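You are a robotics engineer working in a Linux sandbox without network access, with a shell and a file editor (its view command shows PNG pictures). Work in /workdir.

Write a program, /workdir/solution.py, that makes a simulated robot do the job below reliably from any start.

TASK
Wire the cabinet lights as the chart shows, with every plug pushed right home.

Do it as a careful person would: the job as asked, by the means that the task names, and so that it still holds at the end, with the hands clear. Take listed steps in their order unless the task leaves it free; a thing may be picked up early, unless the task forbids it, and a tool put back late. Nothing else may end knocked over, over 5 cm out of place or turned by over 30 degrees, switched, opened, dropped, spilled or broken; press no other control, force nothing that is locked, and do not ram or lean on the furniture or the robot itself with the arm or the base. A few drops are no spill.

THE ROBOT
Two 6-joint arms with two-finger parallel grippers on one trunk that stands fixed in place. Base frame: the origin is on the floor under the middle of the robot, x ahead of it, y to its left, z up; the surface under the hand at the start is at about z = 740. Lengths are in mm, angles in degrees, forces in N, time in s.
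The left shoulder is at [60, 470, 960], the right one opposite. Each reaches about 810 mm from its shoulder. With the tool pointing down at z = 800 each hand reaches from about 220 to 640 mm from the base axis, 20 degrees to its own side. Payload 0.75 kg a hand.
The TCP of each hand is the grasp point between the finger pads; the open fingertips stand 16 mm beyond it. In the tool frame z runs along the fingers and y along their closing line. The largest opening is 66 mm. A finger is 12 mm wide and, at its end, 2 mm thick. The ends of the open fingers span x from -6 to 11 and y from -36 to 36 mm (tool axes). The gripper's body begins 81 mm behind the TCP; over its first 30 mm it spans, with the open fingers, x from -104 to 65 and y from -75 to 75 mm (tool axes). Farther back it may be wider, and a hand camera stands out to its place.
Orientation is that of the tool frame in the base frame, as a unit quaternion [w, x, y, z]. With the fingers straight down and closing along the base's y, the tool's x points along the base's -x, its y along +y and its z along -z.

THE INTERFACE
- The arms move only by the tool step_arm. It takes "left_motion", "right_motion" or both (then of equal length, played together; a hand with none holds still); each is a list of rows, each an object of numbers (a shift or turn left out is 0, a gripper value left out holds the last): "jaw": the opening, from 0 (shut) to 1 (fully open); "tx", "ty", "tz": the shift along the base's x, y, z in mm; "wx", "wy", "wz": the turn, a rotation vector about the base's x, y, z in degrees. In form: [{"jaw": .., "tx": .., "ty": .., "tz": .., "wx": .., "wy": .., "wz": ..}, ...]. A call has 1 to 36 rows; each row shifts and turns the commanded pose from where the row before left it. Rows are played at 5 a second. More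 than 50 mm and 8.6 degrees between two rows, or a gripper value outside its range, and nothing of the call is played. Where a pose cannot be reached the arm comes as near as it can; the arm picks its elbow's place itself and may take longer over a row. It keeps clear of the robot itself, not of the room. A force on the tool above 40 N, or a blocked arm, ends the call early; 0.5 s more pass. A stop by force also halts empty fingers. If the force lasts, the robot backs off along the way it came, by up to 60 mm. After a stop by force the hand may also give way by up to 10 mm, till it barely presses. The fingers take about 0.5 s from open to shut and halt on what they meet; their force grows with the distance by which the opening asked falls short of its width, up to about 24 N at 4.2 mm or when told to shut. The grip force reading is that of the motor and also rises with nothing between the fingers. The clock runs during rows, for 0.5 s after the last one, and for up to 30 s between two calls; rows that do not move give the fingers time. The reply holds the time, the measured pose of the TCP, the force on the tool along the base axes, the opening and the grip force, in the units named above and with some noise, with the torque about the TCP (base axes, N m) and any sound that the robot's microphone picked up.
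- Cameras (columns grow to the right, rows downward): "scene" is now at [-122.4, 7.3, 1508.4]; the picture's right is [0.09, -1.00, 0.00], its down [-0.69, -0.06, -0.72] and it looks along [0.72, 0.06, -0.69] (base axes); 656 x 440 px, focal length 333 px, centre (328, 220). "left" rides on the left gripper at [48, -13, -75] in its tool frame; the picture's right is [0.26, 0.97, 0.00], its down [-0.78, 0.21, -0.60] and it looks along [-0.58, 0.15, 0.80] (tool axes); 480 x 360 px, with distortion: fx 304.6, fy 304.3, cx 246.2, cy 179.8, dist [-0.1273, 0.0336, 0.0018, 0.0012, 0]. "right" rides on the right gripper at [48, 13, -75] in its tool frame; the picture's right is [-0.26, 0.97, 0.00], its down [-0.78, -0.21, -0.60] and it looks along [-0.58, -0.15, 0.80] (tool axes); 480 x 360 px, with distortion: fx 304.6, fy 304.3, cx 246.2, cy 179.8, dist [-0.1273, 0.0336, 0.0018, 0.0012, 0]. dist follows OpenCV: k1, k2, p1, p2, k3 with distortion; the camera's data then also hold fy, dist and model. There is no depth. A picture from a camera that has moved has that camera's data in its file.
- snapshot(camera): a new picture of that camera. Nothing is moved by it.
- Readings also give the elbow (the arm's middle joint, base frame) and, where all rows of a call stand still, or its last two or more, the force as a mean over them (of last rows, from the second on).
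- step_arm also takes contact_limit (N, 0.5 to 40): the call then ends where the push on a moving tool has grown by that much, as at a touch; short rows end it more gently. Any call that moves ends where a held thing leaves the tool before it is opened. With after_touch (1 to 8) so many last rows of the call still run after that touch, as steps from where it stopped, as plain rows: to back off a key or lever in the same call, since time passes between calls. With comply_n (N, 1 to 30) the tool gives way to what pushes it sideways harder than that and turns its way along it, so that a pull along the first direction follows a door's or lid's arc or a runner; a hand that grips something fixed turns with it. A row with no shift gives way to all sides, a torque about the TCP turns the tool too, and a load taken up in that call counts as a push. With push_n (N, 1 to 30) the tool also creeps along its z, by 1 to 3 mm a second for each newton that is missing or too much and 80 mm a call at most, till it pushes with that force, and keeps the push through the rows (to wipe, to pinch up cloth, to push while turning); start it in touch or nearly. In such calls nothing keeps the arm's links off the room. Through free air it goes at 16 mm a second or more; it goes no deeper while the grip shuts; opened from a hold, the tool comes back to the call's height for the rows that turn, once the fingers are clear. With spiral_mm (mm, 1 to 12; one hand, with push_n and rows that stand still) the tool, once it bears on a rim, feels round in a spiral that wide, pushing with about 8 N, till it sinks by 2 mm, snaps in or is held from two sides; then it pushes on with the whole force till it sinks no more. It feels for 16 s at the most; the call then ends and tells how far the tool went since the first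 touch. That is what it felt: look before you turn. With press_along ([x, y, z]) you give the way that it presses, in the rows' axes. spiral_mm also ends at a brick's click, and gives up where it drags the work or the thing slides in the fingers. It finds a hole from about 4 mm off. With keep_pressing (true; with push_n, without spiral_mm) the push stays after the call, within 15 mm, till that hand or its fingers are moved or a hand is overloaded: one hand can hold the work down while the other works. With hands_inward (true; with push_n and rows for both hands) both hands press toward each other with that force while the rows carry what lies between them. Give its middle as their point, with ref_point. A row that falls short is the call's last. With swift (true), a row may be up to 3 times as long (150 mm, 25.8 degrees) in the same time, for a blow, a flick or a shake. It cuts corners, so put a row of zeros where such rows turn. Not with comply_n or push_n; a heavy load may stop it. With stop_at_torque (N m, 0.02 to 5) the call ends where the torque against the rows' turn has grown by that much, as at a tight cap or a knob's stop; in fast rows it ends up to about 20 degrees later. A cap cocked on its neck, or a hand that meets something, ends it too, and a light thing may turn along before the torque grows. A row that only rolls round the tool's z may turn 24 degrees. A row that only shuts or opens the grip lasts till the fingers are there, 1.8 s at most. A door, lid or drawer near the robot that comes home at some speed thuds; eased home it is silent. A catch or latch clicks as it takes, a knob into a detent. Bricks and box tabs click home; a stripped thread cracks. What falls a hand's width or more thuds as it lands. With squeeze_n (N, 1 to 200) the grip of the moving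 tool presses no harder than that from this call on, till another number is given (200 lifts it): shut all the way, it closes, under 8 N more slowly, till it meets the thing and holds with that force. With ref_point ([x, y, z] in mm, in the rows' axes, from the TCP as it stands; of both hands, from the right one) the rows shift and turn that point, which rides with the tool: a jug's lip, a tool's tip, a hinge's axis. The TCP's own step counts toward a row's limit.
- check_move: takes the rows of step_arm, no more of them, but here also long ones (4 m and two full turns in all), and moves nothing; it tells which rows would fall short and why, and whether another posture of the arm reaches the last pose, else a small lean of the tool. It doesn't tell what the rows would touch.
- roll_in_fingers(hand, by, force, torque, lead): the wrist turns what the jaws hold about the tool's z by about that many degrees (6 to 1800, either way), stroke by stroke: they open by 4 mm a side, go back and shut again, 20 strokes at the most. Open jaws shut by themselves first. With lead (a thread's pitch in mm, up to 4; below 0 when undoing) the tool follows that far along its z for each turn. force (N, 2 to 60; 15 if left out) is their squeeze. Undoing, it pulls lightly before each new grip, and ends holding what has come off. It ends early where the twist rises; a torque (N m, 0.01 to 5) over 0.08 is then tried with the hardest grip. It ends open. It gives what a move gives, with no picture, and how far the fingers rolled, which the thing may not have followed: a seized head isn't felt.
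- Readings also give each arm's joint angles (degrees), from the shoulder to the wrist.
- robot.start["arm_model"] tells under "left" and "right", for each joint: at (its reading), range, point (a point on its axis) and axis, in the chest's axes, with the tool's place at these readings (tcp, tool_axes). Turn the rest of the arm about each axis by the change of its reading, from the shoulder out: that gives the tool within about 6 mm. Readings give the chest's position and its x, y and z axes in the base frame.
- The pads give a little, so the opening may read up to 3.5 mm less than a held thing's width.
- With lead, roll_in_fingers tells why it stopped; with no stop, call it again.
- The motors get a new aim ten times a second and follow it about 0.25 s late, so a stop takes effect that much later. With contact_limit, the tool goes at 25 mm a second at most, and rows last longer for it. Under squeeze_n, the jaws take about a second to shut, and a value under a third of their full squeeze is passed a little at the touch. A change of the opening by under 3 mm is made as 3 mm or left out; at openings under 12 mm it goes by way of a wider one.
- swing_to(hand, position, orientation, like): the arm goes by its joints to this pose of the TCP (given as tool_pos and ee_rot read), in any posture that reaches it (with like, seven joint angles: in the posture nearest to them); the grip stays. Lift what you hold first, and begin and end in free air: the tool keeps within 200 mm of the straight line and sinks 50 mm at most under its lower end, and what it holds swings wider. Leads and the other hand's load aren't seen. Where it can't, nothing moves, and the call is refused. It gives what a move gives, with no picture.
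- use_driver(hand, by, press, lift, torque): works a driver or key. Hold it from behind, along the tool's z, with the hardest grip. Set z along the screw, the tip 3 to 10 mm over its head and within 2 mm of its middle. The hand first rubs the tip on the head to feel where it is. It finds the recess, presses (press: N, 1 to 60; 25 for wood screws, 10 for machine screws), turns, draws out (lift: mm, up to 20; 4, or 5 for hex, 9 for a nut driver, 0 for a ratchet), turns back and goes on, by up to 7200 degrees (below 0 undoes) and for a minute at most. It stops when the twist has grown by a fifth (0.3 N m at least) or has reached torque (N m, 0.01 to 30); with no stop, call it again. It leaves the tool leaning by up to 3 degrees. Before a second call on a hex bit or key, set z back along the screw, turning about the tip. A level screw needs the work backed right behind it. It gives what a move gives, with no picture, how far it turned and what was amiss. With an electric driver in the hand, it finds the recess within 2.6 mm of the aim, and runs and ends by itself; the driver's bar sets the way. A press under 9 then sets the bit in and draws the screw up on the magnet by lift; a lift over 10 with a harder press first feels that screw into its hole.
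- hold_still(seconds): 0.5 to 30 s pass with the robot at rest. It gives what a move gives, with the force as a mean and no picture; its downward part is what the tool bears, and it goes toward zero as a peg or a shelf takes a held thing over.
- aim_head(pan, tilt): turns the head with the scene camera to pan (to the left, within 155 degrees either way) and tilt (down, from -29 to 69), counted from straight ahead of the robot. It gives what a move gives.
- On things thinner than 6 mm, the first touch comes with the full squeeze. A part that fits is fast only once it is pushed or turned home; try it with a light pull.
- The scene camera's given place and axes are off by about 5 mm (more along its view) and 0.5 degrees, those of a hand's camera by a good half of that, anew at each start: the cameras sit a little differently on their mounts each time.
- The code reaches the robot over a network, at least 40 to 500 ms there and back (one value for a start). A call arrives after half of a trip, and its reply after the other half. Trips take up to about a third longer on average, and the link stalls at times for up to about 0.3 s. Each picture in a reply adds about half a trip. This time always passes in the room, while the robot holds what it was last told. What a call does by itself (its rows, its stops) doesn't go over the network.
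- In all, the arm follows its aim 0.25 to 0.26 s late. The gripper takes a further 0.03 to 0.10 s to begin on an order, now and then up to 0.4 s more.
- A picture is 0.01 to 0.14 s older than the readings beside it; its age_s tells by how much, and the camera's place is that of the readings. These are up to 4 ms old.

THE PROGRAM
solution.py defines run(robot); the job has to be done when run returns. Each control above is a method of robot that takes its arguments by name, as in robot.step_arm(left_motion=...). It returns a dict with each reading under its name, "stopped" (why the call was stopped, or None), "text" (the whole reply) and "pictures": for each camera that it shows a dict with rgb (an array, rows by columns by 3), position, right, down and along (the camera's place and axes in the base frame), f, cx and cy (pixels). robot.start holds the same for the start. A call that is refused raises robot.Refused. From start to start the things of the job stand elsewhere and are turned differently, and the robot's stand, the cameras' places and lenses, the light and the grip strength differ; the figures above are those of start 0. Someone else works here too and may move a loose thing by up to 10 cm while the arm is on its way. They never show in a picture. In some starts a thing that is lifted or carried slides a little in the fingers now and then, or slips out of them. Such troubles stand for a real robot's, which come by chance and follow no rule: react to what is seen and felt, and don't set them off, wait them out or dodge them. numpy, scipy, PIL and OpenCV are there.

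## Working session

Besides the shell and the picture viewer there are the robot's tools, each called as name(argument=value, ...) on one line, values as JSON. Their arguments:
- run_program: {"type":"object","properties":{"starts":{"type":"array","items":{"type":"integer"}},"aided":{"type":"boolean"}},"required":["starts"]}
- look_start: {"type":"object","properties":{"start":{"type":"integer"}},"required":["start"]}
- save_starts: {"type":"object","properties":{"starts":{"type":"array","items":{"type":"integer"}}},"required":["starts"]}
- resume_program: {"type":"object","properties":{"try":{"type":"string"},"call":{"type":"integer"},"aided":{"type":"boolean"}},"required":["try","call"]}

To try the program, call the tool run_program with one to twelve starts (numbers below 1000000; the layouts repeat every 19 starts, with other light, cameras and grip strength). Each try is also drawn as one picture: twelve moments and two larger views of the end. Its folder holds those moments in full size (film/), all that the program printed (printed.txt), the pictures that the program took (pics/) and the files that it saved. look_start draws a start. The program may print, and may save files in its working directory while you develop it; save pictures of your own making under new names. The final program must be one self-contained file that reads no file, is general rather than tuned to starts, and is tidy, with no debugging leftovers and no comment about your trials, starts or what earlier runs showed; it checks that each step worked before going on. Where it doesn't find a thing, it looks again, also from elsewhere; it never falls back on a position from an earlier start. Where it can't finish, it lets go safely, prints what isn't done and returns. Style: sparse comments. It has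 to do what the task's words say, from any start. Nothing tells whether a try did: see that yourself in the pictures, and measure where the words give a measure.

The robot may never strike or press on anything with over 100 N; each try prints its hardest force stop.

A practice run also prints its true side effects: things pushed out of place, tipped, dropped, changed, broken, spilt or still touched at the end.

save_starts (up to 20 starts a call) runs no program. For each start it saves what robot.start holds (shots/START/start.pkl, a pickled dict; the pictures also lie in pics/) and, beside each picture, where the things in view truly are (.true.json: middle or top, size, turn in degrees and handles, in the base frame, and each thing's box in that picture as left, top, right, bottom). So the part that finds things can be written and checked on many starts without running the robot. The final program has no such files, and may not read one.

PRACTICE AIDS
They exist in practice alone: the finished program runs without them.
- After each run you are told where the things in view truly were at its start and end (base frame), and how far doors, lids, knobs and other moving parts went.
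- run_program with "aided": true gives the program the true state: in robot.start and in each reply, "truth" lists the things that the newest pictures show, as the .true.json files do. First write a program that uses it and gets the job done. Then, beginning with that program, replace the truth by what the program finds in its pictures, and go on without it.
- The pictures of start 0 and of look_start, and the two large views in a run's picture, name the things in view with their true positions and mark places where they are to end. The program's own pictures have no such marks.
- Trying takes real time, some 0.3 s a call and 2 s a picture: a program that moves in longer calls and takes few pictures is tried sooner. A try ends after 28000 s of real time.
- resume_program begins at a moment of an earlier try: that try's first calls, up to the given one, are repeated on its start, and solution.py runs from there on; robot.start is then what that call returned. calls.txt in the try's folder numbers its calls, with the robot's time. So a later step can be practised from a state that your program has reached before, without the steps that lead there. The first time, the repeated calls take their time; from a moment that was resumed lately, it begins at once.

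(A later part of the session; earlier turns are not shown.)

```bash
cd /workdir; cat src/c_arm.py src/d_find.py
```

```text
ROW_KEYS = ("tx", "ty", "tz", "wx", "wy", "wz")
JOINTS = [0, 1, 3, 4, 5, 6]
FULL_OPENING = 66.0


def read_pose(reply, side):
    w, x, y, z = reply[side + "_ee_rot"]
    return pose(reply[side + "_tool_pos"], Rotation.from_quat([x, y, z, w]).as_matrix())


class Arm:
    """One arm with its camera. It learns from the pictures where the hand truly is, and moves it against friction."""

    def __init__(self, robot, side, base):
        self.robot, self.side, self.base = robot, side, base
        self.sign = 1 if side == "left" else -1
        self.model = robot.start["arm_model"][side]
        self.reply = robot.start
        self.mount = None
        # Errors of the readings: six joint offsets, then a pose error that wanders as the arm moves.
        self.errors = np.zeros(12)
        self.doubt = np.diag(np.r_[[0.7] * 3, [3.0] * 3, [12.0] * 3, [1.5] * 3] ** 2)
        self.last_fix = None
        # Each joint stays put until its aim is a band away; slack is where the aim stands within that band.
        self.band = np.array([0.2, 0.75, 0.27, 0.12, 0.14, 0.12])
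        self.slack = np.zeros(6)

    @property
    def chest(self):
        return self.base @ pose(self.robot.start["chest position"], np.array(self.robot.start["chest axes"]).T)

    @property
    def shoulder(self):
        return carry(self.chest, self.model["point"][1])

    @property
    def reading(self):
        return self.base @ read_pose(self.reply, self.side)

    @property
    def angles(self):
        return np.array(self.reply[self.side + "_joint angles"])[JOINTS]

    @property
    def opening(self):
        return self.reply[self.side + "_opening"]

    @property
    def force(self):
        return self.base[:3, :3] @ self.reply.get(self.side + "_mean force", self.reply[self.side + "_ft_force"])

    @property
    def pose(self):
        return nudged(self.reading, self.error_map() @ self.errors)

    def chain(self, angles):
        """The tool's pose at these joint angles, and its motion for one degree of each joint."""
        frame, axes, points = self.chest, [], []
        for joint, angle in zip(JOINTS, angles):
            axis, point = unit(np.array(self.model["axis"][joint])), np.array(self.model["point"][joint])
            axes.append(frame[:3, :3] @ axis)
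            points.append(carry(frame, point))
            rotation = turn(axis * (angle - self.model["at"][joint]))
            frame = frame @ pose(point - rotation @ point, rotation)
        tool = frame @ pose(self.model["tcp"], Rotation.from_matrix(np.array(self.model["tool_axes"]).T).as_matrix())
        return tool, np.c_[np.radians(np.cross(axes, tool[:3, 3] - np.array(points))), axes].T

    @property
    def jacobian(self):
        return self.chain(self.angles)[1]

    def error_map(self):
        return np.c_[self.jacobian, np.eye(6)]

    def stretch(self, goal):
        """How far the wrist would be from the shoulder with the hand at the goal."""
        wrist = carry(nudged(goal, -self.error_map() @ self.errors), -200 * Z)
        return np.linalg.norm(wrist - self.shoulder)

    def play(self, steps, opening=None, rest=2, **options):
        """Play rows of pose steps, given in the panel's axes."""
        before, jacobian = self.angles, self.jacobian
        to_base = self.base[:3, :3].T
        rows = [dict(zip(ROW_KEYS, map(float, np.r_[to_base @ step[:3], to_base @ step[3:]]))) for step in steps]
        rows += [{"tx": 0.0} for _ in range(rest)]
        if opening is not None:
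            rows[0]["jaw"] = float(opening / FULL_OPENING)
        self.reply = self.robot.step_arm(**{self.side + "_motion": rows}, **options)
        moved = self.angles - before
        asked = np.linalg.lstsq((jacobian + self.jacobian) / 2, sum(steps, np.zeros(6)), rcond=1e-3)[0]
        slack = np.where(abs(moved) > 0.25, self.band * np.sign(moved), self.slack + asked - moved)
        self.slack = np.clip(slack, -self.band, self.band)
        return self.reply

    def steps_for(self, change, pace=30.0):
        count = int(max(1, np.ceil(np.linalg.norm(change[:3]) / pace), np.ceil(np.linalg.norm(change[3:]) / 6)))
        return [change / count] * count

    def take_up(self, change):
        """The extra step that brings each joint's aim to the edge of its band, ready for this motion."""
        jacobian = self.jacobian
        wanted = np.linalg.lstsq(jacobian, change, rcond=1e-3)[0]
        edge = np.where(abs(wanted) > 0.02, self.band * np.sign(wanted), self.slack)
        return jacobian @ (edge - self.slack)

    def move(self, *goals, opening=None, pace=30.0, **options):
        """Move through these poses."""
        legs = [offset(start, end) for start, end in zip((self.pose, *goals), goals)]
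        steps = [step for leg in legs for step in self.steps_for(leg, pace)]
        steps[0] = steps[0] + self.take_up(legs[0])
        for first in range(0, len(steps), 32):
            self.play(steps[first:first + 32], opening, 3, **options)
            if self.reply["stopped"]:
                raise Trouble(f"the {self.side} hand was stopped on its way")

    def travel(self, goal, height, **options):
        """Rise to the height, cross over and sink to the goal."""
        start = self.pose
        over = [pose((*place[:2, 3], max(place[2, 3], height)), place[:3, :3]) for place in (start, goal)]
        self.move(*over[int(start[2, 3] > height - 5):], *[goal] * int(goal[2, 3] < height), **options)

    def settle(self, goal, within, opening=None):
        """Move until the hand is at the goal."""
        for _ in range(4):
            self.move(goal, opening=opening)
            miss = offset(self.pose, goal)
            if np.linalg.norm(miss[:3]) < within and np.linalg.norm(miss[3:]) < within:
                break

    def press(self, direction, force, rows, **options):
        direction = self.base[:3, :3].T @ unit(direction)
        return self.play([], None, rows, push_n=force, press_along=direction.tolist(), **options)

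    def rebase(self, base):
        """Take the panel's new place, to be confirmed by a wide search."""
        self.base, self.last_fix = base, None
        self.doubt[6:, 6:] += np.diag(np.repeat([5.0, 0.7], 3) ** 2)

    def jaws(self, opening, rest=5, **options):
        return self.play([], opening, rest, **options)

    def look(self):
        view = View(self.robot.snapshot(camera=self.side)["pictures"][self.side])
        return self.register(view)

    def register(self, view):
        if self.mount is None:
            self.mount = self.find_mount(view)
        hide_fingers(view, self.mount, self.opening)
        view.camera = self.pose @ self.mount
        return view

    def find_mount(self, view):
        """The camera's true place on the gripper, from where the open fingers show in its picture."""
        given = inverse(read_pose(self.reply, self.side)) @ view.camera
        outline = finger_outline(self.opening)
        fit = fit_outline(view, lambda _: outline, lambda shift: inverse(pose(shift) @ given),
                          np.eye(3) * 16.0, reach=24, spans=(10, 7, 5, 3, 2, 2))
        if fit.share < 0.5:
            raise Trouble(f"the {self.side} camera does not show its fingers")
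        return pose(fit.values) @ given

    def fix(self, view):
        """Correct the hand's pose by the boxes in the view; tells whether they were recognised."""
        first, doubt = self.last_fix is None, self.doubt.copy()
        if not first:
            travel = offset(self.last_fix, self.reading)
            way = np.linalg.norm(travel[:3]) / 100 + np.linalg.norm(travel[3:]) / 12
            doubt[6:, 6:] += np.diag(np.repeat([0.7 + 1.2 * way, 0.15 + 0.4 * way], 3) ** 2)
        mapping, guess = self.error_map(), self.pose
        prior = mapping @ doubt @ mapping.T

        def place(error):
            return inverse(nudged(guess, error) @ self.mount)

        if first:
            start = offset(guess, match_row(view, 50, np.arange(-9, 9.1, 1.5))[0] @ inverse(self.mount))
            fit = fit_outline(view, panel_outline, place, prior, 4, start, spans=(8, 6, 5, 4, 3, 3, 2, 2))
        else:
            fit = fit_outline(view, panel_outline, place, prior, reach=12)
        if fit.support < (80 if first else 15) or fit.share < 0.55:
            return False
        gain = doubt @ mapping.T @ np.linalg.inv(prior)
        self.errors = self.errors + gain @ fit.values
        self.errors[6:] += offset(self.pose, nudged(guess, fit.values))
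        self.doubt = doubt - gain @ (prior - fit.covariance) @ gain.T
        self.last_fix = self.reading
        view.camera = self.pose @ self.mount
        return True


def find_panel(picture):
    """The robot's base in the panel frame, from a picture of the scene camera, or None."""
    view = View(picture)
    given = view.camera
    view.camera = pose((-380, 0, -PANEL_Z)) @ given
    camera, likeness = match_row(view, 300, np.arange(-24, 25, 2.0))
    if likeness < 0.35:
        return None
    view.camera = camera
    view.camera, _ = match_row(view, 20, np.arange(-1.5, 1.6, 0.25))
    return view.camera @ inverse(given)


Plug = namedtuple("Plug", "kind pose share cable")
SHADE_RANGE = {"black": (0.5, 1.15), "white": (0.0, 0.7)}


def ground(x, y):
    """The height of what a plug would lie on."""
    on_panel = (x > PANEL_X[0]) & (x < PANEL_X[1]) & (y > PANEL_Y[0]) & (y < PANEL_Y[1])
    height = np.where(on_panel, 0.0, TABLE_Z)
    for middle, width, _ in BOXES.values():
        height = np.where((x > 0) & (x < BOX_DEPTH) & (abs(y - middle) < width / 2), BOX_HEIGHT, height)
    return height


def panel_colour(view):
    xs = np.r_[np.arange(PANEL_X[0], -20, 3), np.arange(BOX_DEPTH + 20, PANEL_X[1], 3)]
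    image, seen = view.flatten(xs, np.arange(*PANEL_Y, 3), 0.0)
    if seen.sum() < 100:
        raise Trouble("the panel is not in view")
    return np.median(image[seen], axis=0)


def lead_coloured(kind, ratio):
    """Whether colours, given as ratios to the panel's, could be those of such a lead."""
    red, green, blue = np.moveaxis(ratio, -1, 0)
    neutral = (red > 0.9 * green) & (red < 1.3 * green) & (blue > 0.85 * green) & (blue < 1.25 * green)
    return neutral & (green < 0.6 if kind == "black" else (red > 0.95) & (red > 1.025 * green))


class Level:
    """A level of the view as a map in mm, on which leads of one colour stand out bright."""

    def __init__(self, view, kind, z):
        self.kind, self.xs, self.ys = kind, np.arange(-220.0, 285), np.arange(-430.0, 430)
        image, self.seen = view.flatten(self.xs, self.ys, z)
        ratio = np.where(self.seen[..., None], image / panel_colour(view), 1.0).astype(np.float32)
        ratio = cv2.GaussianBlur(ratio, (0, 0), 0.8)
        self.shade = (np.log(ratio + 0.08) @ PLUG_TINT[kind]).astype(np.float32)
        self.coloured = cv2.blur(lead_coloured(kind, ratio).astype(np.float32), (3, 3))

    def at(self, image, points):
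        return sample(image, (points - [self.xs[0], self.ys[0]])[..., ::-1])

    def likely_plugs(self):
        """Places and headings where the map looks like a plug's body with its boot, best first."""
        shade, responses = np.clip(self.shade, *SHADE_RANGE[self.kind]), []
        yaws, (u, v) = np.arange(0, 360, 10), np.mgrid[-32:33, -32:33]
        for angle in np.radians(yaws):
            x, y = u * np.cos(angle) + v * np.sin(angle), abs(v * np.cos(angle) - u * np.sin(angle))
            inside = (abs(x) < 13) & (y < 6.5) | (x < 0) & (x > -27) & (y < 3.5)
            around = (abs(x) < 24) & (y < 15) & ((y > 9) | (x > 16))
            responses.append(cv2.filter2D(shade, -1, inside / inside.sum() - around / around.sum()))
        best = np.max(responses, axis=0) * cv2.blur(self.coloured, (9, 9))
        rows, columns = np.nonzero((best == cv2.dilate(best, np.ones((15, 15)))) & (best > 0.08))
        turns = yaws[np.array(responses)[:, rows, columns].argmax(0)]
        return np.column_stack([self.xs[rows], self.ys[columns], turns])[np.argsort(-best[rows, columns])]

    def ridge(self, points, angles):
        along = np.stack([np.cos(angles), np.sin(angles)], -1)
        across = along[..., ::-1] * [-1, 1]
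        middle, left, right = (sum(self.at(self.shade, points + side * across + step * along) for step in (-2, 0, 2)) / 3
                               for side in (0, 5, -5))
        contrast = np.clip(np.minimum(middle - left, middle - right) / 0.3, 0, 1)
        return contrast * (0.3 + 0.7 * self.at(self.coloured, points))

    def follow(self, plug):
        """The likeliest course of the plug's cable, in steps of 4 mm, up to where it is lost."""
        points = carry(plug, [(-BODY_LENGTH / 2 - BOOT_LENGTH + 2, side, 0) for side in range(-3, 4)])[:, :2]
        angles, scores = np.full(len(points), np.radians(heading(plug) + 180)), np.zeros(len(points))
        paths, bends = points[:, None], np.linspace(-0.3, 0.3, 7)
        best, best_score = paths[0, :0], 0.0
        for _ in range(int(CABLE_LENGTH / 4) + 3):
            angles = (angles[:, None] + bends).ravel()
            parents = np.repeat(np.arange(len(points)), len(bends))
            points = points[parents] + 4 * np.column_stack([np.cos(angles), np.sin(angles)])
            scores = (scores[:, None] - 3 * bends ** 2).ravel() + self.ridge(points, angles) - 0.25
            order = np.argsort(-scores)
            cells = np.rint(np.c_[points / 1.5, angles / 0.15])[order]
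            keep = order[np.sort(np.unique(cells, axis=0, return_index=True)[1])[:150]]
            paths = np.concatenate([paths[parents[keep]], points[keep, None]], 1)
            points, angles, scores = points[keep], angles[keep], scores[keep]
            if scores[0] > best_score:
                best, best_score = paths[0], scores[0]
            if scores[0] < best_score - 3:
                break
        return best


def fit_plug(view, kind, guess, doubt, reach):
    """Fit a plug whose pose may be off the guess by this much along and about its own axes."""
    free = np.flatnonzero(doubt)

    def place(values):
        step = np.eye(6)[:, free] @ values
        return guess @ pose(step[:3], turn(step[3:]))

    fit = fit_outline(view, lambda placed: plug_outline(kind, placed), lambda values: inverse(view.camera) @ place(values),
                      np.diag(np.array(doubt, float)[free] ** 2), reach)
    return place(fit.values), fit.share


def along_ray(view, plug, scale):
    eye = view.camera[:3, 3]
    return pose(eye + scale * (plug[:3, 3] - eye), plug[:3, :3])


def ray_scale(view, plug, z):
    """The factor on the plug's distance from the camera that puts it at height z."""
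    return (view.camera[2, 3] - z) / (view.camera[2, 3] - plug[2, 3])


def plug_coloured(view, kind, plug):
    """Whether body and boot have the lead's colour all over, and a black plug's pin is bright."""
    def ratios(points):
        pixels = view.project(carry(plug, points))
        return sample(view.rgb, pixels) * view.shows(pixels)[:, None] / panel_colour(view)

    top = ratios([(x, y, BODY_WIDTH / 2) for x in range(-10, 11) for y in (-3, 0, 3)])
    boot = ratios([(x, y, 2) for x in range(-24, -16) for y in (-1, 0, 1)])
    pin = ratios([(x, 0, 1) for x in range(22, 40)])
    if kind == "black":
        return min(lead_coloured(kind, top).mean(), lead_coloured(kind, boot).mean(), (pin[:, 1] > 0.65).mean()) > 0.6
    unlettered = np.percentile(top[:, 1], 8) > 0.7 * np.percentile(top[:, 1], 80)
    return unlettered and lead_coloured(kind, top).mean() > 0.7 and np.median(boot[:, 0]) > 0.9


def find_plugs(view, kind, level):
    """The plugs of this colour that lie on this level, each with the course of its cable."""
    spots, cables, found = Level(view, kind, level + 8).likely_plugs(), Level(view, kind, level + 4), []
    for x, y, yaw in spots[ground(*spots.T[:2]) == level][:12]:
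        for swing in (0, -12, 12, 180, 168, 192):
            guess = pose((x, y, level + BODY_WIDTH / 2), turn((yaw + swing) * Z))
            plug, share = fit_plug(view, kind, guess, (10, 10, 0, 0, 0, 10), 5)
            if share > 0.5 and plug_coloured(view, kind, plug):
                found.append(Plug(kind, plug, share, cables.follow(plug)))
    plugs = []
    for plug in sorted(found, key=lambda plug: -plug.share - 0.02 * min(len(plug.cable), 10)):
        if len(plug.cable) >= 4 and all(distance(plug.pose, other.pose) > 24 for other in plugs):
            plugs.append(plug)
    return plugs


def distance(first, second):
    return np.linalg.norm(first[:2, 3] - second[:2, 3])


def joins(plug, other):
    """Whether the plug's cable runs into the other plug's boot."""
    boot = carry(other.pose, (-BODY_LENGTH / 2 - BOOT_LENGTH - 8, 0, 0))[:2]
    return len(plug.cable) > 50 and np.linalg.norm(plug.cable[50:] - boot, axis=1).min() < 7
```

```bash
cd /workdir; cat src/e_task.py; cat devhook.py; cat build.sh
```

```text
HEEL, TOE = np.array([7.9, 0, 16.2]), np.array([-1.8, 0, 16.2])
GRIPPER_CORNERS = np.array([(x, y, -81) for x in (-104, 65) for y in (-75, 75)])
REACH, CLEAR_Z, CARRY_Z = 590.0, 110.0, 75.0
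STEEPEST_PITCH, FLATTEST_PITCH = 20, 40


def pin_tip(kind):
    return (BODY_LENGTH / 2 + PINS[kind][1]) * X


def plug_at(kind, socket, depth, rise=0.0):
    """The pose of a plug whose pin is this deep in the socket."""
    return pose(np.array([depth, SOCKETS[socket], SOCKET_Z + rise]) - pin_tip(kind))


def grasp_pose(plug, pitch, lift=0.0):
    """The hand astride the plug's body, its fingertips this high over what the plug lies on."""
    hand = hand_pose((0, 0, 0), pitch, heading(plug))
    hand[:3, 3] = carry(plug, (-8, 0, 0)) + (lift - BODY_WIDTH / 2) * Z - hand[:3, :3] @ HEEL
    return hand


def clears_chart(hand):
    x, _, z = carry(hand, GRIPPER_CORNERS).T
    return (x < PANEL_X[1] + 5 + 0.5 * (z - TABLE_Z)).all()


def least_pitch(arm, plug):
    """The least lean of the fingers with which this arm can take the plug, or None."""
    for pitch in range(4, FLATTEST_PITCH + 1, 2):
        if clears_chart(grasp_pose(plug, pitch)) and arm.stretch(grasp_pose(plug, pitch, 25)) < REACH:
            return pitch
    return None


def within_reach(arm, goal):
    while arm.stretch(goal) > REACH - 10:
        goal = nudged(goal, np.r_[5 * unit(arm.shoulder - carry(goal, -200 * Z)), 0, 0, 0])
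    return goal


class Grip:
    """A plug between an arm's fingers."""

    def __init__(self, arm, kind, lying):
        self.arm, self.kind = arm, kind
        view = arm.look()
        level = arm.pose[:3, :3] @ turn(np.degrees(np.arcsin(arm.pose[2, 0])) * Y) @ np.diag([-1.0, 1.0, -1.0])
        centred = lying[:3, 3] - arm.pose[:3, 1] * carry(inverse(arm.pose), lying[:3, 3])[1]
        seen, share = fit_plug(view, kind, pose(centred, level), (4, 0.6, 3, 0, 0.3, 0.4), 14)
        if share < 0.4:
            raise Trouble("no plug shows between the fingers")
        # The plug's known height calibrates its apparent size.
        self.scale = ray_scale(view, seen, lying[2, 3])
        self.held = inverse(arm.pose) @ along_ray(view, seen, self.scale)

    @property
    def pose(self):
        return self.arm.pose @ self.held

    def hand_for(self, plug):
        return plug @ inverse(self.held)

    def check(self):
        if not 9 < self.arm.opening < 15:
            raise Trouble("the plug has left the fingers")

    def look(self):
        """Measure the plug in the fingers and the hand over the boxes; tells whether the boxes were recognised."""
        self.check()
        view = self.arm.look()
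        guess = along_ray(view, self.pose, 1 / self.scale)
        seen, share = fit_plug(view, self.kind, guess, (0.7, 0.3, 0.7, 0, 0.7, 0.3), 0)
        slid, slid_share = fit_plug(view, self.kind, guess, (4, 0.4, 4, 0, 8, 0.4), 16)
        if slid_share > share + 0.15:
            seen, share = slid, slid_share
        if share < 0.35:
            raise Trouble("the plug lies askew in the fingers")
        self.held = inverse(self.arm.pose) @ along_ray(view, seen, self.scale)
        hide_plug(view, self.kind, inverse(view.camera) @ seen)
        return self.arm.fix(view)

    def tip(self, socket):
        return carry(self.pose, pin_tip(self.kind)) - [0, SOCKETS[socket], SOCKET_Z]


class Job:
    def __init__(self, robot):
        self.robot, self.seated, self.grip = robot, set(), None
        base = find_panel(robot.start["pictures"]["scene"])
        base = self.search_panel() if base is None else base
        self.arms = [Arm(robot, side, base) for side in ("left", "right")]
        for arm in self.arms:
            arm.register(View(robot.start["pictures"][arm.side]))

    def search_panel(self):
        for aim in (None, (0, 48), (20, 45), (-20, 45), (0, 60)):
            if aim:
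                self.robot.aim_head(pan=aim[0], tilt=aim[1])
            base = find_panel(self.robot.snapshot(camera="scene")["pictures"]["scene"])
            if base is not None:
                return base
        raise Trouble("the light panel is not to be seen")

    def other(self, arm):
        return self.arms[arm.side == "left"]

    def nearer_arm(self, y):
        return min(self.arms, key=lambda arm: abs(arm.shoulder[1] - y))

    def park(self, arm):
        goal = arm.base @ hand_pose((330, 430 * arm.sign, PANEL_Z + 240))
        if distance(goal, arm.pose) > 40:
            arm.travel(goal, goal[2, 3] - 60, pace=40)

    def overlook(self, arm, x, y, pitch=0):
        self.park(self.other(arm))
        arm.travel(within_reach(arm, hand_pose((x, y, 180), pitch)), CLEAR_Z, opening=FULL_OPENING)
        view = arm.look()
        if not arm.fix(view):
            raise Trouble("the boxes are not where they were")
        return view

    def choose(self, plugs, sockets, wired):
        """The plug to take next and its socket, or None."""
        plugs = [plug for plug in plugs if plug.share > 0.6
                 and all(distance(plug.pose, plug_at(plug.kind, name, PINS[plug.kind][1])) > 12 for name in self.seated)]
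        options = []
        for plug in plugs:
            mates = [other for other in plugs if other is not plug and (joins(plug, other) or joins(other, plug))]
            y = plug.pose[1, 3]
            if wired:
                start = plug_at(plug.kind, wired, -BOOT_LENGTH)
                if not mates and distance(plug.pose, start) < CABLE_LENGTH and len(plug.cable) and plug.cable[:, 0].min() < BOX_DEPTH + 10:
                    options.append((abs(y - SOCKETS[wired]), plug, sockets[0]))
                continue
            far = abs(y - np.mean([SOCKETS[name] for name in sockets]))
            if not mates:
                options.append((far + 400, plug, min(sockets, key=lambda name: abs(SOCKETS[name] - y))))
                continue
            # Keeping the ends in their order, and the loose end well to the side, lets the cable lie in a plain loop.
            side = np.sign(y - mates[0].pose[1, 3])
            socket = max(sockets, key=lambda name: side * SOCKETS[name])
            aside = side * (SOCKETS[socket] - mates[0].pose[1, 3])
            lean = min(least_pitch(arm, plug.pose) or 60 for arm in self.arms)
            far = abs((y + mates[0].pose[1, 3]) / 2 - np.mean([SOCKETS[name] for name in sockets]))
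            options.append((max(aside - 70, 2 * (70 - aside)) + 3 * lean + 3 * far, plug, socket))
        return min(options, key=lambda option: option[0])[1:] if options else None

    def find(self, kind, sockets, wired):
        middle = np.mean([SOCKETS[name] for name in sockets + [wired] * bool(wired)]) * 0.9 + 0
        middle = self.lane
        for x, y, pitch in ((50, middle, 0), (-20, middle, -22), (50, middle + 130, 0), (50, middle - 130, 0)):
            view = self.overlook(self.nearer_arm(y), x, y, pitch)
            for level in (0.0, BOX_HEIGHT, TABLE_Z):
                choice = self.choose(find_plugs(view, kind, level), sockets, wired)
                if choice:
                    return choice
        raise Trouble(f"no loose {kind} plug is to be seen")

    def grasp(self, arm, plug, pitch):
        kind, lying, height = plug.kind, plug.pose, plug.pose[2, 3]
        arm.travel(within_reach(arm, grasp_pose(lying, pitch, 55)), CLEAR_Z, opening=36)
        for lift, reach in ((18, 18), (5, 10)):
            view = arm.look()
            seen, share = fit_plug(view, kind, lying, (8, 8, 3, 0, 0, 8), reach)
            if share < 0.5:
                raise Trouble("the plug is not where it was")
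            lying = along_ray(view, seen, ray_scale(view, seen, height))
            arm.settle(grasp_pose(lying, pitch, lift), 2.0, 28)
        arm.press(-Z, 3, 8)
        above = carry(arm.pose, HEEL)[2] - (height - BODY_WIDTH / 2)
        if abs(above) < 6:
            arm.errors[8] -= above
            lying = nudged(lying, np.r_[above * np.tan(np.radians(33 + pitch)) * -lying[:3, 0], 0, 0, 0])
        arm.jaws(0, 6)
        if not 9 < arm.opening < 15:
            raise Trouble("the fingers did not close on the plug alone")
        self.grip = Grip(arm, kind, lying)

    def release(self, arm):
        self.grip = None
        arm.jaws(25, 4)
        arm.move(nudged(arm.pose, np.r_[-45 * arm.pose[:3, 2], 0, 0, 0]))

    def set_down(self, place):
        grip = self.grip
        grip.arm.travel(grip.hand_for(nudged(place, np.r_[0, 0, 6, 0, 0, 0])), grip.arm.pose[2, 3], pace=15)
        grip.arm.press(-Z, 3, 6)
        self.release(grip.arm)

    def bring_nearer(self, arm, plug, pitch):
        place = plug.pose
        while (least_pitch(arm, place) or 90) > 10 and distance(place, plug.pose) < 80:
            place = nudged(place, np.r_[5 * unit((arm.shoulder - place[:3, 3]) * [2, 1, 0]), 0, 0, 0])
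        self.grasp(arm, plug, pitch)
        arm.move(nudged(arm.pose, np.r_[0, 0, 15, 0, 0, 0]))
        self.set_down(place)

    def carry_over(self, socket):
        grip, arm = self.grip, self.grip.arm
        above = grip.hand_for(plug_at(grip.kind, socket, -14, 38))
        arm.travel(within_reach(arm, above), CARRY_Z, pace=18)
        if not grip.look():
            raise Trouble("the socket is not where it was")
        arm.settle(grip.hand_for(plug_at(grip.kind, socket, -11)), 2.0)

    def hold_panel(self, holder, beside):
        """Press the panel down and back with shut fingers, on a bare spot as near to the work as is safe."""
        x = 105 if holder.side == "left" else -60
        lean = turn(-25 * holder.sign * X) @ hand_pose((0, 0, 0))[:3, :3]
        spots = [pose((x + shift, beside + holder.sign * aside, 26), lean)
                 for aside in range(200, 520, 30) for shift in (0, 25)]
        spots = [spot for spot in spots if -300 < spot[1, 3] < 320 and holder.stretch(spot) < REACH - 25]
        if not spots:
            raise Trouble("the panel cannot be held")
        holder.travel(within_reach(holder, spots[0] @ pose(-100 * Z)), CLEAR_Z + 30, opening=0)
        view = holder.look()
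        holder.fix(view)
        for spot in spots:
            x, y, _ = carry(spot, 26 * Z)
            image, seen = view.flatten(x + np.arange(-14.0, 15), y + np.arange(-14.0, 15), 0.0)
            low, high = np.percentile(image[..., 0] / panel_colour(view)[0], (2, 98))
            if seen.all() and low > 0.52 and high < 1.3 * max(low, 0.95):
                holder.move(spot @ pose(-50 * Z), spot)
                holder.press(np.array([-0.3, 0, -1]), 20, 12, comply_n=2, keep_pressing=True)
                return
        raise Trouble("there is no bare spot to hold the panel by")

    def enter(self, socket):
        """Line the pin up with the hole and put its tip in."""
        grip, arm = self.grip, self.grip.arm
        for depth in (-7, -4.5, -3, -2, -2, -2):
            grip.look()
            tip = grip.tip(socket)
            if tip[0] > -5 and np.linalg.norm(tip[1:]) < 0.8:
                break
            arm.move(grip.hand_for(plug_at(grip.kind, socket, depth)))
        arm.move(grip.hand_for(plug_at(grip.kind, socket, 6)), pace=2.5)
        arm.press(X, 7, 8, comply_n=1)
        grip.look()
        if grip.tip(socket)[0] < 3.5:
            arm.press(X, 10, 10, spiral_mm=4)
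            grip.look()
            if grip.tip(socket)[0] < 3.5:
                raise Trouble("the pin does not find the hole")

    def push_home(self, socket):
        grip, snapped = self.grip, False
        for force in (14, 19, 23, 26, 27):
            reply = grip.arm.press(X, force, 14, comply_n=1)
            snapped = snapped or "snap" in reply["text"]
            grip.check()
            if reply["stopped"]:
                break
            if snapped:
                grip.look()
                if grip.tip(socket)[0] > PINS[grip.kind][1] - 2.5:
                    return
        raise Trouble("the plug does not go home")

    def connect(self, kind, sockets, wired):
        """Put a plug into one of these sockets; wired is the socket that holds the lead's other end, if any."""
        plug, socket = self.find(kind, sockets, wired)
        self.lane = plug.pose[1, 3]
        goal = grasp_pose(plug_at(kind, socket, PINS[kind][1]), 10)
        arm = min(self.arms, key=lambda arm: max(least_pitch(arm, plug.pose) or 90, 10)
                  + 100 * (arm.stretch(goal) > REACH - 20) + 0.01 * arm.stretch(goal))
        pitch = least_pitch(arm, plug.pose)
        if pitch is None:
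            raise Trouble("the plug is out of reach")
        if distance(arm.pose, plug.pose) > distance(self.other(arm).pose, plug.pose) or arm.last_fix is None:
            self.overlook(arm, 20, plug.pose[1, 3])
        if pitch > STEEPEST_PITCH:
            self.bring_nearer(arm, plug, pitch)
            return
        self.grasp(arm, plug, pitch)
        self.carry_over(socket)
        self.hold_panel(self.other(arm), SOCKETS[socket])
        self.enter(socket)
        self.push_home(socket)
        self.release(arm)
        self.seated.add(socket)
        self.park(self.other(arm))

    def recover(self):
        if self.grip:
            self.release(self.grip.arm)
        for arm in self.arms:
            if 0 < arm.opening < 20:
                self.release(arm)
            self.park(arm)
        base = self.search_panel()
        for arm in self.arms:
            arm.rebase(base)

    def wire(self):
        for arm in self.arms:
            self.park(arm)
        for arm in self.arms[::-1]:
            self.overlook(arm, 0, 170 * arm.sign)
        for number, (kind, *ends) in enumerate(CHART):
            self.lane = 280 - 145 * number
            for _ in range(5):
                sockets = [name for name in ends if name not in self.seated]
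                if not sockets:
                    break
                try:
                    self.connect(kind, sockets, next((name for name in ends if name in self.seated), None))
                except Trouble as trouble:
                    print("trouble:", trouble)
                    self.recover()
        for arm in self.arms:
            self.park(arm)


def run(robot):
    job = Job(robot)
    job.wire()
    print("seated:", len(job.seated))


import pickle,sys
np.set_printoptions(precision=1,suppress=True,linewidth=220)
_T=open('trace.txt','w')
_S={'n':0,'t':0,'truth':None}
def _tr(*a): print(f"[{_S['n']} {_S['t']:.0f}]",*a,file=_T,flush=True)
class _Log:
    def __init__(s, r):
        s._r = r; s.start = r.start; s.Refused = r.Refused; s._f = open('log.pkl', 'wb')
        pickle.dump(('start', {}, r.start), s._f)
    def __getattr__(s, name):
        def call(**k):
            o = getattr(s._r, name)(**k);_S['n']+=1;_S['t']=o.get('time_s',_S['t'])
            pickle.dump((name, k, o), s._f); s._f.flush()
            if name=='snapshot' and o.get('truth'): _S['truth']=o['truth']
            if name=='step_arm':
                x=[l for l in o['text'].split('\n') if not l.startswith(('left','right','chest','head ','time','stops so'))]
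                h='left' if 'left_motion' in k else 'right'
                if 'push_n' in k: _tr('   press',h,k['push_n'],o[h+'_tool_pos'],o.get(h+'_mean force'),o[h+'_moment'],*x)
                elif x: _tr('   !!',h,*x)
            return o
        return call
def _wrap(cls,name,after):
    f=getattr(cls,name)
    def g(s,*a,**k):
        try: r=f(s,*a,**k)
        except Trouble as e: _tr(name,'TROUBLE',e);raise
        after(s,r,*a,**k);return r
    setattr(cls,name,g)
def _p(P): return f'{P[:3,3]} {heading(P):.0f}'
def _true(kind,P,arm):
    T=_S['truth']
    if not T or 'org' not in _S: return ''
    c=carry(P,(PINS[kind][1]/2-5,0,0));L=[np.array(t['centre'])-_S['org'] for t in T if t['name']==kind+' plug']
    return 'err '+str(c-min(L,key=lambda q:np.linalg.norm(q-c))) if L else ''
_fp=find_plugs
def find_plugs(view,kind,level):
    P=_fp(view,kind,level);_tr('plugs',level,*[f'{_p(p.pose)} {p.share:.2f} {len(p.cable)} {[j for j,q in enumerate(P) if q is not p and joins(p,q)]};' for p in P])
    pickle.dump((_S['n'],kind,level,dict(view.__dict__,rgb=view.rgb.astype(np.uint8),clear=view.clear.astype(np.uint8))),_V);_V.flush();return P
_V=open('views.pkl','wb')
_fit=fit_plug
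def fit_plug(view,kind,guess,doubt,reach):
    r=_fit(view,kind,guess,doubt,reach)
    if sys._getframe(1).f_code.co_name!='find_plugs':
        _tr('    fit',offset(guess,r[0]),f'{r[1]:.2f}')
        pickle.dump((_S['n'],kind,r[0],dict(view.__dict__,rgb=view.rgb.astype(np.uint8),clear=view.clear.astype(np.uint8))),_V);_V.flush()
    return r
_fx=Arm.fix
def _fix(s,v):
    p=s.pose;r=_fx(s,v);_tr('    fix',s.side,r,offset(p,s.pose));return r
Arm.fix=_fix
_wrap(Arm,'settle',lambda s,r,g,*a,**k:_tr('    settle',offset(g,s.pose)))
_wrap(Job,'find',lambda s,r,*a:_tr('FIND',a,_p(r[0].pose),r[1]))
_wrap(Job,'grasp',lambda s,r,arm,plug,pitch,*a:_tr('grasp',arm.side,pitch,arm.opening,'scale %.3f'%s.grip.scale,s.grip.held[:3,3],_true(plug.kind,s.grip.pose,arm)))
_wrap(Grip,'look',lambda s,r,*a:_tr('  look',r,'held',s.held[:3,3],'tip',carry(s.pose,pin_tip(s.kind)),offset(np.eye(4),s.pose)[3:],_true(s.kind,s.pose,s.arm)))
for _n in ('carry_over','hold_panel','enter','push_home','release','bring_nearer','recover','connect'):
    _wrap(Job,_n,lambda s,r,*a,_n=_n,**k:_tr(_n,'done'))
_run=run
def run(robot):
    t=robot.start.get('truth')
    if t:
        b=[x for x in t if x['name']=='light panel'][0]['centre'];_S['org']=np.array([b[0]-63,b[1]+10,758.])
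    _run(_Log(robot))
#!/bin/bash
cd /workdir; cat src/[a-e]_*.py > core.py; cat core.py "$@" > solution.py
```

```bash
cd /workdir; wc -l runs/007_start*/trace.txt; grep -v '^\[[0-9 ]*\]     \(fit\|fix\|settle\)' runs/007_start0/trace.txt | cut -c1-230 | head -150
```

```text
  515 runs/007_start0/trace.txt
  574 runs/007_start9/trace.txt
 1089 total
[9 19] plugs 0.0 [208.3 240.1   6.5] -1 0.91 79 [1]; [208.1 318.8   6.5] 1 0.85 79 [0];
[9 19] FIND ('black', ['driver OUT', 'switch IN'], None) [208.3 240.1   6.5] -1 switch IN
[18 34]    press left 3 [550.6, 309.5, 776.1] [-5.64, 1.4, 5.64] [0.04, 0.34, -0.1]
[20 36] grasp left 4 12.1 scale 0.948 [ 0.2  0.1 10.3] err [2. 2. 1.]
[22 42]   look True held [ 0.2  0.1 10.4] tip [ -4.9 174.5  66. ] [ 0.4 -2.1  0.1] err [ 0.2 -0.6  1.8]
[26 48] carry_over done
[30 57]    press right 20 [279.8, 47.2, 776.3] [1.77, -4.56, 16.34] [0.16, -0.08, -0.04]
[30 57] hold_panel done
[31 57]   look True held [ 0.1  0.1 10.2] tip [-11.1 172.6  10.2] [-0.1  0.  -0.6] err [ 0.9 -0.1  0.2]
[33 59]   look True held [ 0.1  0.1 10.2] tip [ -5.9 170.   13.5] [-0.  -0.4 -0.2] err [0.1 0.1 0.3]
[35 61]   look True held [ 0.2  0.1 10.2] tip [ -5.  171.5  12.6] [-0.1 -0.4  0.2] err [-0.  -0.6  0.4]
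[37 62]   look True held [ 0.2  0.1 10.2] tip [ -3.7 172.8  10.3] [ 0.2  0.4 -0.1] err [ 0.3 -0.2  0.5]
[39 64]   look True held [ 0.1  0.2 10.2] tip [ -1.1 171.5  10.8] [-0.   0.1  0.2] err [ 0.9 -0.6 -0.1]
[41 66]   look True held [ 0.1  0.2 10.2] tip [ -1.8 172.3  11.1] [-0.1  0.   0.1] err [0.2 0.3 0.1]
[44 71]    press left 7 [296.6, 240.4, 782.1] [-12.83, 4.72, 4.05] [-0.11, -0.19, 0.04]
[45 71]   look True held [ 0.1  0.2 10.2] tip [  0.8 172.6  11.9] [ 0.4  0.4 -0.2] err [ 0.8 -0.3  0.1]
[46 84]    press left 10 [299.2, 249.5, 777.0] [-14.03, 0.07, 0.42] [-0.28, 0.05, -0.14] the left tool went since the first touch: [2.2, 9.0, -5.0]
[47 84]   look True held [2.2 0.2 8.6] tip [  0.  180.4   1.7] [ 1.   9.8 -1.8] err [ 0.5  0.4 -0.6]
[47 84] enter TROUBLE the pin does not find the hole
[47 84] connect TROUBLE the pin does not find the hole
[49 87] release done
[52 95] recover done
[54 99] plugs 0.0 [210.1 175.1   6.5] -1 0.90 65 []; [ 97.5 264.6   6.5] 0 0.71 21 [];
[54 99] FIND ('black', ['driver OUT', 'switch IN'], None) [210.1 175.1   6.5] -1 switch IN
[62 113]    press left 3 [548.2, 243.9, 775.7] [-0.31, 0.8, 6.79] [-0.09, 0.28, -0.02]
[64 115] grasp left 4 12.1 scale 0.953 [-2.9  0.2 10.7] err [0.5 1.4 1. ]
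[66 120]   look True held [-2.9  0.2 10.9] tip [ -6.9 170.3  65.7] [-0.1 -1.5 -0.6] err [ 0.1 -0.3  0.8]
[68 124] carry_over done
[72 134]    press right 20 [280.9, 50.5, 776.1] [2.06, -3.74, 15.85] [-0.14, 0.26, 0.15]
[72 134] hold_panel done
[73 134]   look True held [-3.   0.2 11. ] tip [-12.2 172.1  10.1] [ 0.5  0.4 -0.5] err [ 0.8 -0.7  0.3]
[75 135]   look True held [-3.1  0.2 10.9] tip [ -4.9 172.   12.6] [-0.  -0.2 -0. ] err [ 0.1 -1.  -0.5]
[77 140]    press left 7 [294.3, 238.8, 780.7] [-11.96, 3.99, 5.12] [-0.19, -0.09, 0.11]
[78 140]   look True held [-3.   0.3 11.1] tip [  1.  171.    8.8] [0.2 1.  0.1] err [ 1.  -0.1 -0.6]
[79 154]    press left 10 [300.9, 234.3, 791.2] [-13.9, 1.66, 2.6] [0.22, 0.39, 0.29] the left tool went since the first touch: [7.3, -3.6, 11.1]
[80 154]   look True held [-2.5  0.7 13. ] tip [  6.9 169.2  23.5] [ 4.9 -5.8  1.1] err [ 1.1 -1.3  0.1]
[80 154] enter done
[81 157]    press left 14 [301.5, 235.1, 791.6] [-20.01, 8.56, 2.85] [-0.05, 0.12, 0.24]
[82 161]    press left 19 [301.9, 235.4, 791.7] [-26.3, 6.98, 3.91] [-0.02, -0.06, 0.19]
[83 164]    press left 23 [302.3, 235.2, 791.6] [-30.33, 7.93, 4.94] [-0.05, -0.13, 0.25]
[84 168]    press left 26 [302.5, 235.3, 791.5] [-33.91, 8.13, 5.82] [-0.04, -0.03, 0.25]
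[85 171]    press left 27 [302.7, 235.4, 791.5] [-34.89, 7.57, 6.27] [-0.06, -0.06, 0.28]
[85 171] push_home TROUBLE the plug does not go home
[85 171] connect TROUBLE the plug does not go home
[87 174] release done
[90 182] recover done
[92 187] plugs 0.0 [ 98.1 261.9   6.5] -14 0.69 30 [];
[92 187] FIND ('black', ['driver OUT', 'switch IN'], None) [ 98.1 261.9   6.5] -14 driver OUT
[94 191] grasp TROUBLE the plug is not where it was
[94 191] connect TROUBLE the plug is not where it was
[96 194] recover done
[98 198] plugs 0.0 [120.3  83.2   6.5] -22 0.84 14 []; [ 97.3 258.8   6.5] -8 0.76 22 [];
[98 198] FIND ('black', ['driver OUT', 'switch IN'], None) [ 97.3 258.8   6.5] -8 driver OUT
[105 209]    press left 3 [438.2, 327.6, 775.9] [-4.78, 2.35, 6.11] [-0.06, 0.2, -0.05]
[107 211] grasp TROUBLE no plug shows between the fingers
[107 211] connect TROUBLE no plug shows between the fingers
[109 215] release done
[111 218] recover done
[113 222] plugs 0.0 [120.2  83.2   6.5] -22 0.79 15 []; [ 97.2 255.5   6.5] -14 0.75 22 [];
[113 222] FIND ('black', ['driver OUT', 'switch IN'], None) [ 97.2 255.5   6.5] -14 driver OUT
[119 232]    press left 3 [438.2, 325.6, 776.1] [-4.85, 1.34, 6.0] [0.0, 0.13, -0.08]
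[121 234] grasp TROUBLE no plug shows between the fingers
[121 234] connect TROUBLE no plug shows between the fingers
[123 237] release done
[125 240] recover done
[127 245] plugs 0.0 [ 97.7 259.6   6.5] -26 0.82 26 [];
[127 245] FIND ('black', ['switch OUT', 'splitter IN'], None) [ 97.7 259.6   6.5] -26 switch OUT
[129 249] grasp TROUBLE the plug is not where it was
[129 249] connect TROUBLE the plug is not where it was
[131 252] recover done
[133 256] plugs 0.0 [120.6  82.9   6.5] -22 0.87 16 []; [ 97.1 255.2   6.5] -16 0.71 23 [];
[133 256] FIND ('black', ['switch OUT', 'splitter IN'], None) [120.6  82.9   6.5] -22 switch OUT
[143 272]    press left 3 [458.6, 151.1, 776.2] [-6.68, 5.9, 5.94] [0.03, 0.09, -0.08]
[145 275] grasp left 4 12.1 scale 0.947 [-0.7  0.5 10.2] err [1.4 0.8 1. ]
[147 279]   look True held [-0.6  0.2  9.8] tip [ -9.6 134.6  55.5] [ 1.   7.4 -0.2] err [-0.3 -0.3 -0.3]
[150 284] carry_over done
[154 294]    press right 20 [280.0, 18.9, 775.9] [1.7, -5.2, 16.44] [-0.03, 0.34, 0.12]
[154 294] hold_panel done
[155 294]   look True held [-0.6  0.2  9.5] tip [ -9.2 138.5  12.4] [-0.1 -0.   0.2] err [-0.2 -0.6 -0.6]
[157 295]   look True held [-0.5  0.1  9.3] tip [ -7.4 137.5  13.4] [-0.1 -0.2  0. ] err [-0.4 -0.5 -0.7]
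[159 297]   look True held [-0.4  0.1  9.1] tip [ -4.8 137.7  12.7] [-0.1 -0.  -0.1] err [ 0.2 -1.2 -0.4]
[161 302]    press left 7 [295.4, 206.8, 782.4] [-11.81, 5.03, 5.32] [-0.18, -0.25, -0.04]
[162 302]   look True held [-0.3  0.1  8.9] tip [  2.1 138.4  12.9] [-0.1  0.3 -0.1] err [ 0.1 -0.6  0.1]
[163 307]    press left 10 [303.3, 207.2, 784.4] [-11.38, 2.24, 2.62] [0.08, -0.15, 0.0] the left tool went since the first touch: [7.9, 0.6, 2.1] stopped in row 10 (left hand): it sank and bears again, or is held from two sides; 
[164 307]   look True held [0.  0.1 8.9] tip [  9.2 138.2  13.9] [ 0.5  1.8 -1.2] err [-0.7 -1.1 -0.1]
[164 307] enter done
[165 310]    press left 14 [308.5, 207.0, 782.7] [-17.26, 5.81, 2.42] [-0.2, -0.19, 0.04]
[166 314]    press left 19 [326.5, 206.4, 780.9] [-21.12, 7.04, 2.51] [-0.14, -0.22, 0.1] heard: snap
[167 314]   look True held [ 0.7 -0.1  9.1] tip [ 30.6 137.3   8.9] [ 1.1  3.7 -1.3] err [-0.3 -1.  -2. ]
[167 314] push_home done
[169 317] release done
[170 322] connect done
[172 324] plugs 0.0 [ 97.4 260.4   6.5] -30 0.81 13 [];
[172 324] FIND ('black', ['splitter IN'], 'switch OUT') [ 97.4 260.4   6.5] -30 splitter IN
[174 329] grasp TROUBLE the plug is not where it was
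[174 329] connect TROUBLE the plug is not where it was
[176 333] recover done
[178 337] plugs 0.0 [ 97.  254.4   6.5] -17 0.61 25 [];
[178 337] FIND ('black', ['splitter IN'], 'switch OUT') [ 97.  254.4   6.5] -17 splitter IN
[186 349]    press left 3 [438.4, 325.0, 776.1] [-0.62, -0.4, 6.01] [0.07, 0.43, -0.08]
[188 351] grasp TROUBLE no plug shows between the fingers
[188 351] connect TROUBLE no plug shows between the fingers
[190 355] release done
[192 358] recover done
[194 362] plugs 0.0 [ 97.  252.5   6.5] -25 0.66 25 [];
[194 362] FIND ('black', ['splitter IN'], 'switch OUT') [ 97.  252.5   6.5] -25 splitter IN
[200 372]    press left 3 [439.2, 322.3, 775.8] [-6.68, 2.02, 6.37] [-0.02, 0.04, -0.05]
[202 374] grasp TROUBLE no plug shows between the fingers
[202 374] connect TROUBLE no plug shows between the fingers
[204 377] release done
[206 380] recover done
[208 386] plugs 0.0 [209.  -50.1   6.5] -0 0.86 78 []; [208.8  29.1   6.5] 1 0.64 78 [];
[208 386] FIND ('white', ['lamp A', 'splitter A'], None) [208.8  29.1   6.5] 1 lamp A
[220 405]    press left 3 [547.7, 95.1, 776.8] [8.1, -6.15, 4.33] [0.32, 0.38, 0.06]
[222 407] grasp left 8 12.1 scale 0.960 [-1.6  0.4 11.1] err [0.2 0.8 0.1]
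[224 412]   look True held [-1.2 -0.1 10.6] tip [-13.4  57.8  50.6] [ 0.5  5.  -1.1] err [-1.3 -1.7  0.8]
[225 414] carry_over done
[229 423]    press right 20 [274.7, -69.1, 775.4] [2.23, -5.15, 18.69] [0.0, 0.33, 0.21]
[229 423] hold_panel done
[230 423]   look True held [-1.2 -0.  10.6] tip [-10.9  59.8   9.5] [-0.1 -0.  -0.5] err [-0.9 -1.   0.5]
[232 425]   look True held [-1.2 -0.  10.7] tip [-7.  60.8 11. ] [0.2 0.1 0.1] err [-1.  -1.3  0.1]
[234 426]   look True held [-1.3  0.  10.7] tip [-4.  60.1 12.3] [-0.1 -0.  -0. ] err [-1.  -0.9  0.3]
[236 431]    press left 7 [311.0, 126.6, 780.7] [-12.16, 7.11, 3.69] [0.0, 0.0, 0.06]
[237 431]   look True held [-1.3  0.  10.7] tip [ 0.1 58.6  9.5] [ 0.4  0.7 -0.3] err [-0.8 -1.3 -0.2]
[238 439]    press left 10 [311.4, 115.1, 786.1] [-13.98, 4.44, 2.93] [0.19, 0.4, 0.11] the left tool went since the first touch: [0.5, -11.4, 5.5]
[239 439]   look True held [-1.2  0.  10.9] tip [ 0.4 47.3 14.3] [ 0.7  1.6 -0. ] err [-0.6 -1.7 -0. ]
[239 439] enter TROUBLE the pin does not find the hole
[239 439] connect TROUBLE the pin does not find the hole
[241 443] release done
[244 451] recover done
[246 456] plugs 0.0
[246 456] plugs 24.6 [30.7 45.9 31.1] 158 0.65 28 [];
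[246 456] FIND ('white', ['lamp A', 'splitter A'], None) [30.7 45.9 31.1] 158 lamp A
[248 464] grasp TROUBLE the plug is not where it was
[248 464] connect TROUBLE the plug is not where it was
[250 470] recover done
[252 476] plugs 0.0
[252 476] plugs 24.6 [33.9 45.4 31.1] 159 0.65 22 [];
[252 476] FIND ('white', ['lamp A', 'splitter A'], None) [33.9 45.4 31.1] 159 lamp A
[254 483] grasp TROUBLE the plug is not where it was
[254 483] connect TROUBLE the plug is not where it was
[256 490] recover done
[258 495] plugs 0.0
[258 495] plugs 24.6 [34.1 45.3 31.1] 159 0.65 22 [];
[258 495] FIND ('white', ['lamp A', 'splitter A'], None) [34.1 45.3 31.1] 159 lamp A
[265 507] grasp TROUBLE the plug is not where it was
[265 507] connect TROUBLE the plug is not where it was
[267 513] recover done
[269 518] plugs 0.0
[269 518] plugs 24.6 [33.1 45.8 31.1] 158 0.64 21 [];
```

```bash
cd /workdir; cat replay.py dev.py draw.py mont.py; ls runs/007_start0 runs/007_start0/pics | head -30; ls -la runs/007_start0/*.* runs/007_start9/*.*
```

```text
from dev import readlog
class Replay:
    class Refused(Exception): pass
    def __init__(s,run):
        s.log=readlog(run);s.start=s.log[0][2];s.i=0
    def __getattr__(s,name):
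        def call(**k):
            s.i+=1
            n,kk,o=s.log[s.i]
            assert n==name,(n,name,s.i)
            return o
        return call
import json,cv2,numpy as np,glob,pickle
from scipy.spatial.transform import Rotation as Rot
def load(path):
    d=json.load(open(path[:-4]+'.json'))
    d={k:(np.array(v) if isinstance(v,list) else v) for k,v in d.items()}
    d['rgb']=cv2.imread(path)[:,:,::-1].copy()
    return d
def pose(d):
    R=Rot.from_matrix(np.c_[d['right'],d['down'],d['along']]).as_matrix()
    return R,np.array(d['position'],float)
def proj(d,P,Rt=None):
    R,t=Rt if Rt is not None else pose(d)
    q=(P-t)@R
    x=q[...,0]/q[...,2];y=q[...,1]/q[...,2]
    if 'dist' in d:
        k1,k2,p1,p2,k3=d['dist'];r2=x*x+y*y;k=1+k1*r2+k2*r2*r2
        x,y=x*k+2*p1*x*y+p2*(r2+2*x*x),y*k+p1*(r2+2*y*y)+2*p2*x*y
    return np.stack([d['f']*x+d['cx'],d.get('fy',d['f'])*y+d['cy']],-1)
def top(d,z,x0,x1,y0,y1,s=2,Rt=None):
    xs=np.arange(x1,x0,-1/s);ys=np.arange(y1,y0,-1/s)
    X,Y=np.meshgrid(xs,ys,indexing='ij')
    uv=proj(d,np.stack([X,Y,0*X+z],-1),Rt).astype(np.float32)
    return cv2.remap(d['rgb'][:,:,::-1],uv[...,0],uv[...,1],cv2.INTER_CUBIC)
def grid(im,x1,y1,s,step=20):
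    im=im.copy()
    for y in range(-1000,1000,step):
        c=int((y1-y)*s)
        if 0<=c<im.shape[1]:
            cv2.line(im,(c,0),(c,8),(0,0,255),1)
            if y%(2*step)==0: cv2.putText(im,str(y),(c-10,20),0,0.4,(0,0,255),1)
    for x in range(-1000,1000,step):
        r=int((x1-x)*s)
        if 0<=r<im.shape[0]:
            cv2.line(im,(0,r),(8,r),(0,0,255),1);cv2.putText(im,str(x),(10,r+4),0,0.4,(0,0,255),1)
    return im
def readlog(run):
    out=[]
    with open(f'/workdir/runs/{run}/log.pkl','rb') as f:
        while True:
            try: out.append(pickle.load(f))
            except EOFError: return out
def quat(q): return Rot.from_quat([q[1],q[2],q[3],q[0]])
J6=[0,1,3,4,5,6]
def fk(m,q):
    R=np.eye(3);t=np.zeros(3);ax=[];pt=[]
    for j in J6:
        a=np.array(m['axis'][j]);a=a/np.linalg.norm(a);p=np.array(m['point'][j])
        ax.append(R@a);pt.append(R@p+t)
        r=Rot.from_rotvec(a*np.radians(q[j]-m['at'][j])).as_matrix()
        t=t+R@(p-r@p);R=R@r
    P=R@np.array(m['tcp'])+t
    J=np.array([np.r_[np.cross(a,P-p)*np.pi/180,a] for a,p in zip(ax,pt)]).T
    return P+[0,0,960],R@np.array(m['tool_axes']).T,J
import cv2,numpy as np
def draw_plugs(g,view,plugs,s=1):
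    im=cv2.resize(view.rgb[:,:,::-1].astype(np.uint8),None,fx=s,fy=s)
    for p in plugs:
        T=g['inverse'](view.camera)@p.pose
        for u in view.pixels(g['carry'](T,g['plug_outline'](p.kind,T).point))[::2]: cv2.circle(im,tuple(((u*s+.5*(s-1))*16).astype(int)),10,(0,0,255),-1,cv2.LINE_AA,4)
        if len(p.cable):
            for u in view.project(np.c_[p.cable,np.full(len(p.cable),p.pose[2,3]-2.5)]): cv2.circle(im,tuple((u*s*16).astype(int)),12,(0,255,0),-1,cv2.LINE_AA,4)
        u=view.project(p.pose[:3,3])*s;cv2.putText(im,f'{p.share:.2f}',(int(u[0])+8,int(u[1])),0,0.4,(0,255,255),1)
    return im
import sys,cv2,glob,numpy as np,os
def mont(files,out,cols=3,scale=1.0):
    ims=[]
    for f in files:
        im=cv2.imread(f) if isinstance(f,str) else f
        if scale!=1: im=cv2.resize(im,None,fx=scale,fy=scale,interpolation=cv2.INTER_CUBIC if scale>1 else cv2.INTER_AREA)
        if isinstance(f,str): cv2.putText(im,os.path.basename(f)[:-4],(4,14),0,0.5,(0,255,255),1)
        ims.append(im)
    H=max(i.shape[0] for i in ims);W=max(i.shape[1] for i in ims)
    rows=(len(ims)+cols-1)//cols
    o=np.zeros((rows*H,cols*W,3),np.uint8)
    for k,i in enumerate(ims): o[k//cols*H:k//cols*H+i.shape[0],k%cols*W:k%cols*W+i.shape[1]]=i
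    cv2.imwrite(out,o)
if __name__=='__main__':
    mont(sys.argv[4:],sys.argv[1],int(sys.argv[2]),float(sys.argv[3]))
runs/007_start0:
calls.txt
film
film.png
log.pkl
pics
printed.txt
solution.py
trace.txt
views.pkl

runs/007_start0/pics:
000_left.json
000_left.png
000_right.json
000_right.png
000_scene.json
000_scene.png
005_right.json
005_right.png
009_left.json
009_left.png
012_left.json
012_left.png
015_left.json
015_left.png
019_left.json
019_left.png
026_left.json
026_left.png
-rw-r--r-- 1 agent agent      9202 Jan  1  1970 runs/007_start0/calls.txt
-rw-r--r-- 1 agent agent   1483806 Jan  1  1970 runs/007_start0/film.png
-rw-r--r-- 1 agent agent  92217176 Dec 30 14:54 runs/007_start0/log.pkl
-rw-r--r-- 1 agent agent       948 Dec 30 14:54 runs/007_start0/printed.txt
-rw-r--r-- 1 agent agent     53125 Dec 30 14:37 runs/007_start0/solution.py
-rw-r--r-- 1 agent agent     32140 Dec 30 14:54 runs/007_start0/trace.txt
-rw-r--r-- 1 agent agent 121095101 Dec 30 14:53 runs/007_start0/views.pkl
-rw-r--r-- 1 agent agent     10733 Jan  1  1970 runs/007_start9/calls.txt
-rw-r--r-- 1 agent agent   1573452 Jan  1  1970 runs/007_start9/film.png
-rw-r--r-- 1 agent agent 101477477 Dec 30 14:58 runs/007_start9/log.pkl
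-rw-r--r-- 1 agent agent       917 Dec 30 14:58 runs/007_start9/printed.txt
-rw-r--r-- 1 agent agent     53125 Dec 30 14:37 runs/007_start9/solution.py
-rw-r--r-- 1 agent agent     35405 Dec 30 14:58 runs/007_start9/trace.txt
-rw-r--r-- 1 agent agent 145310994 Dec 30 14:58 runs/007_start9/views.pkl
```

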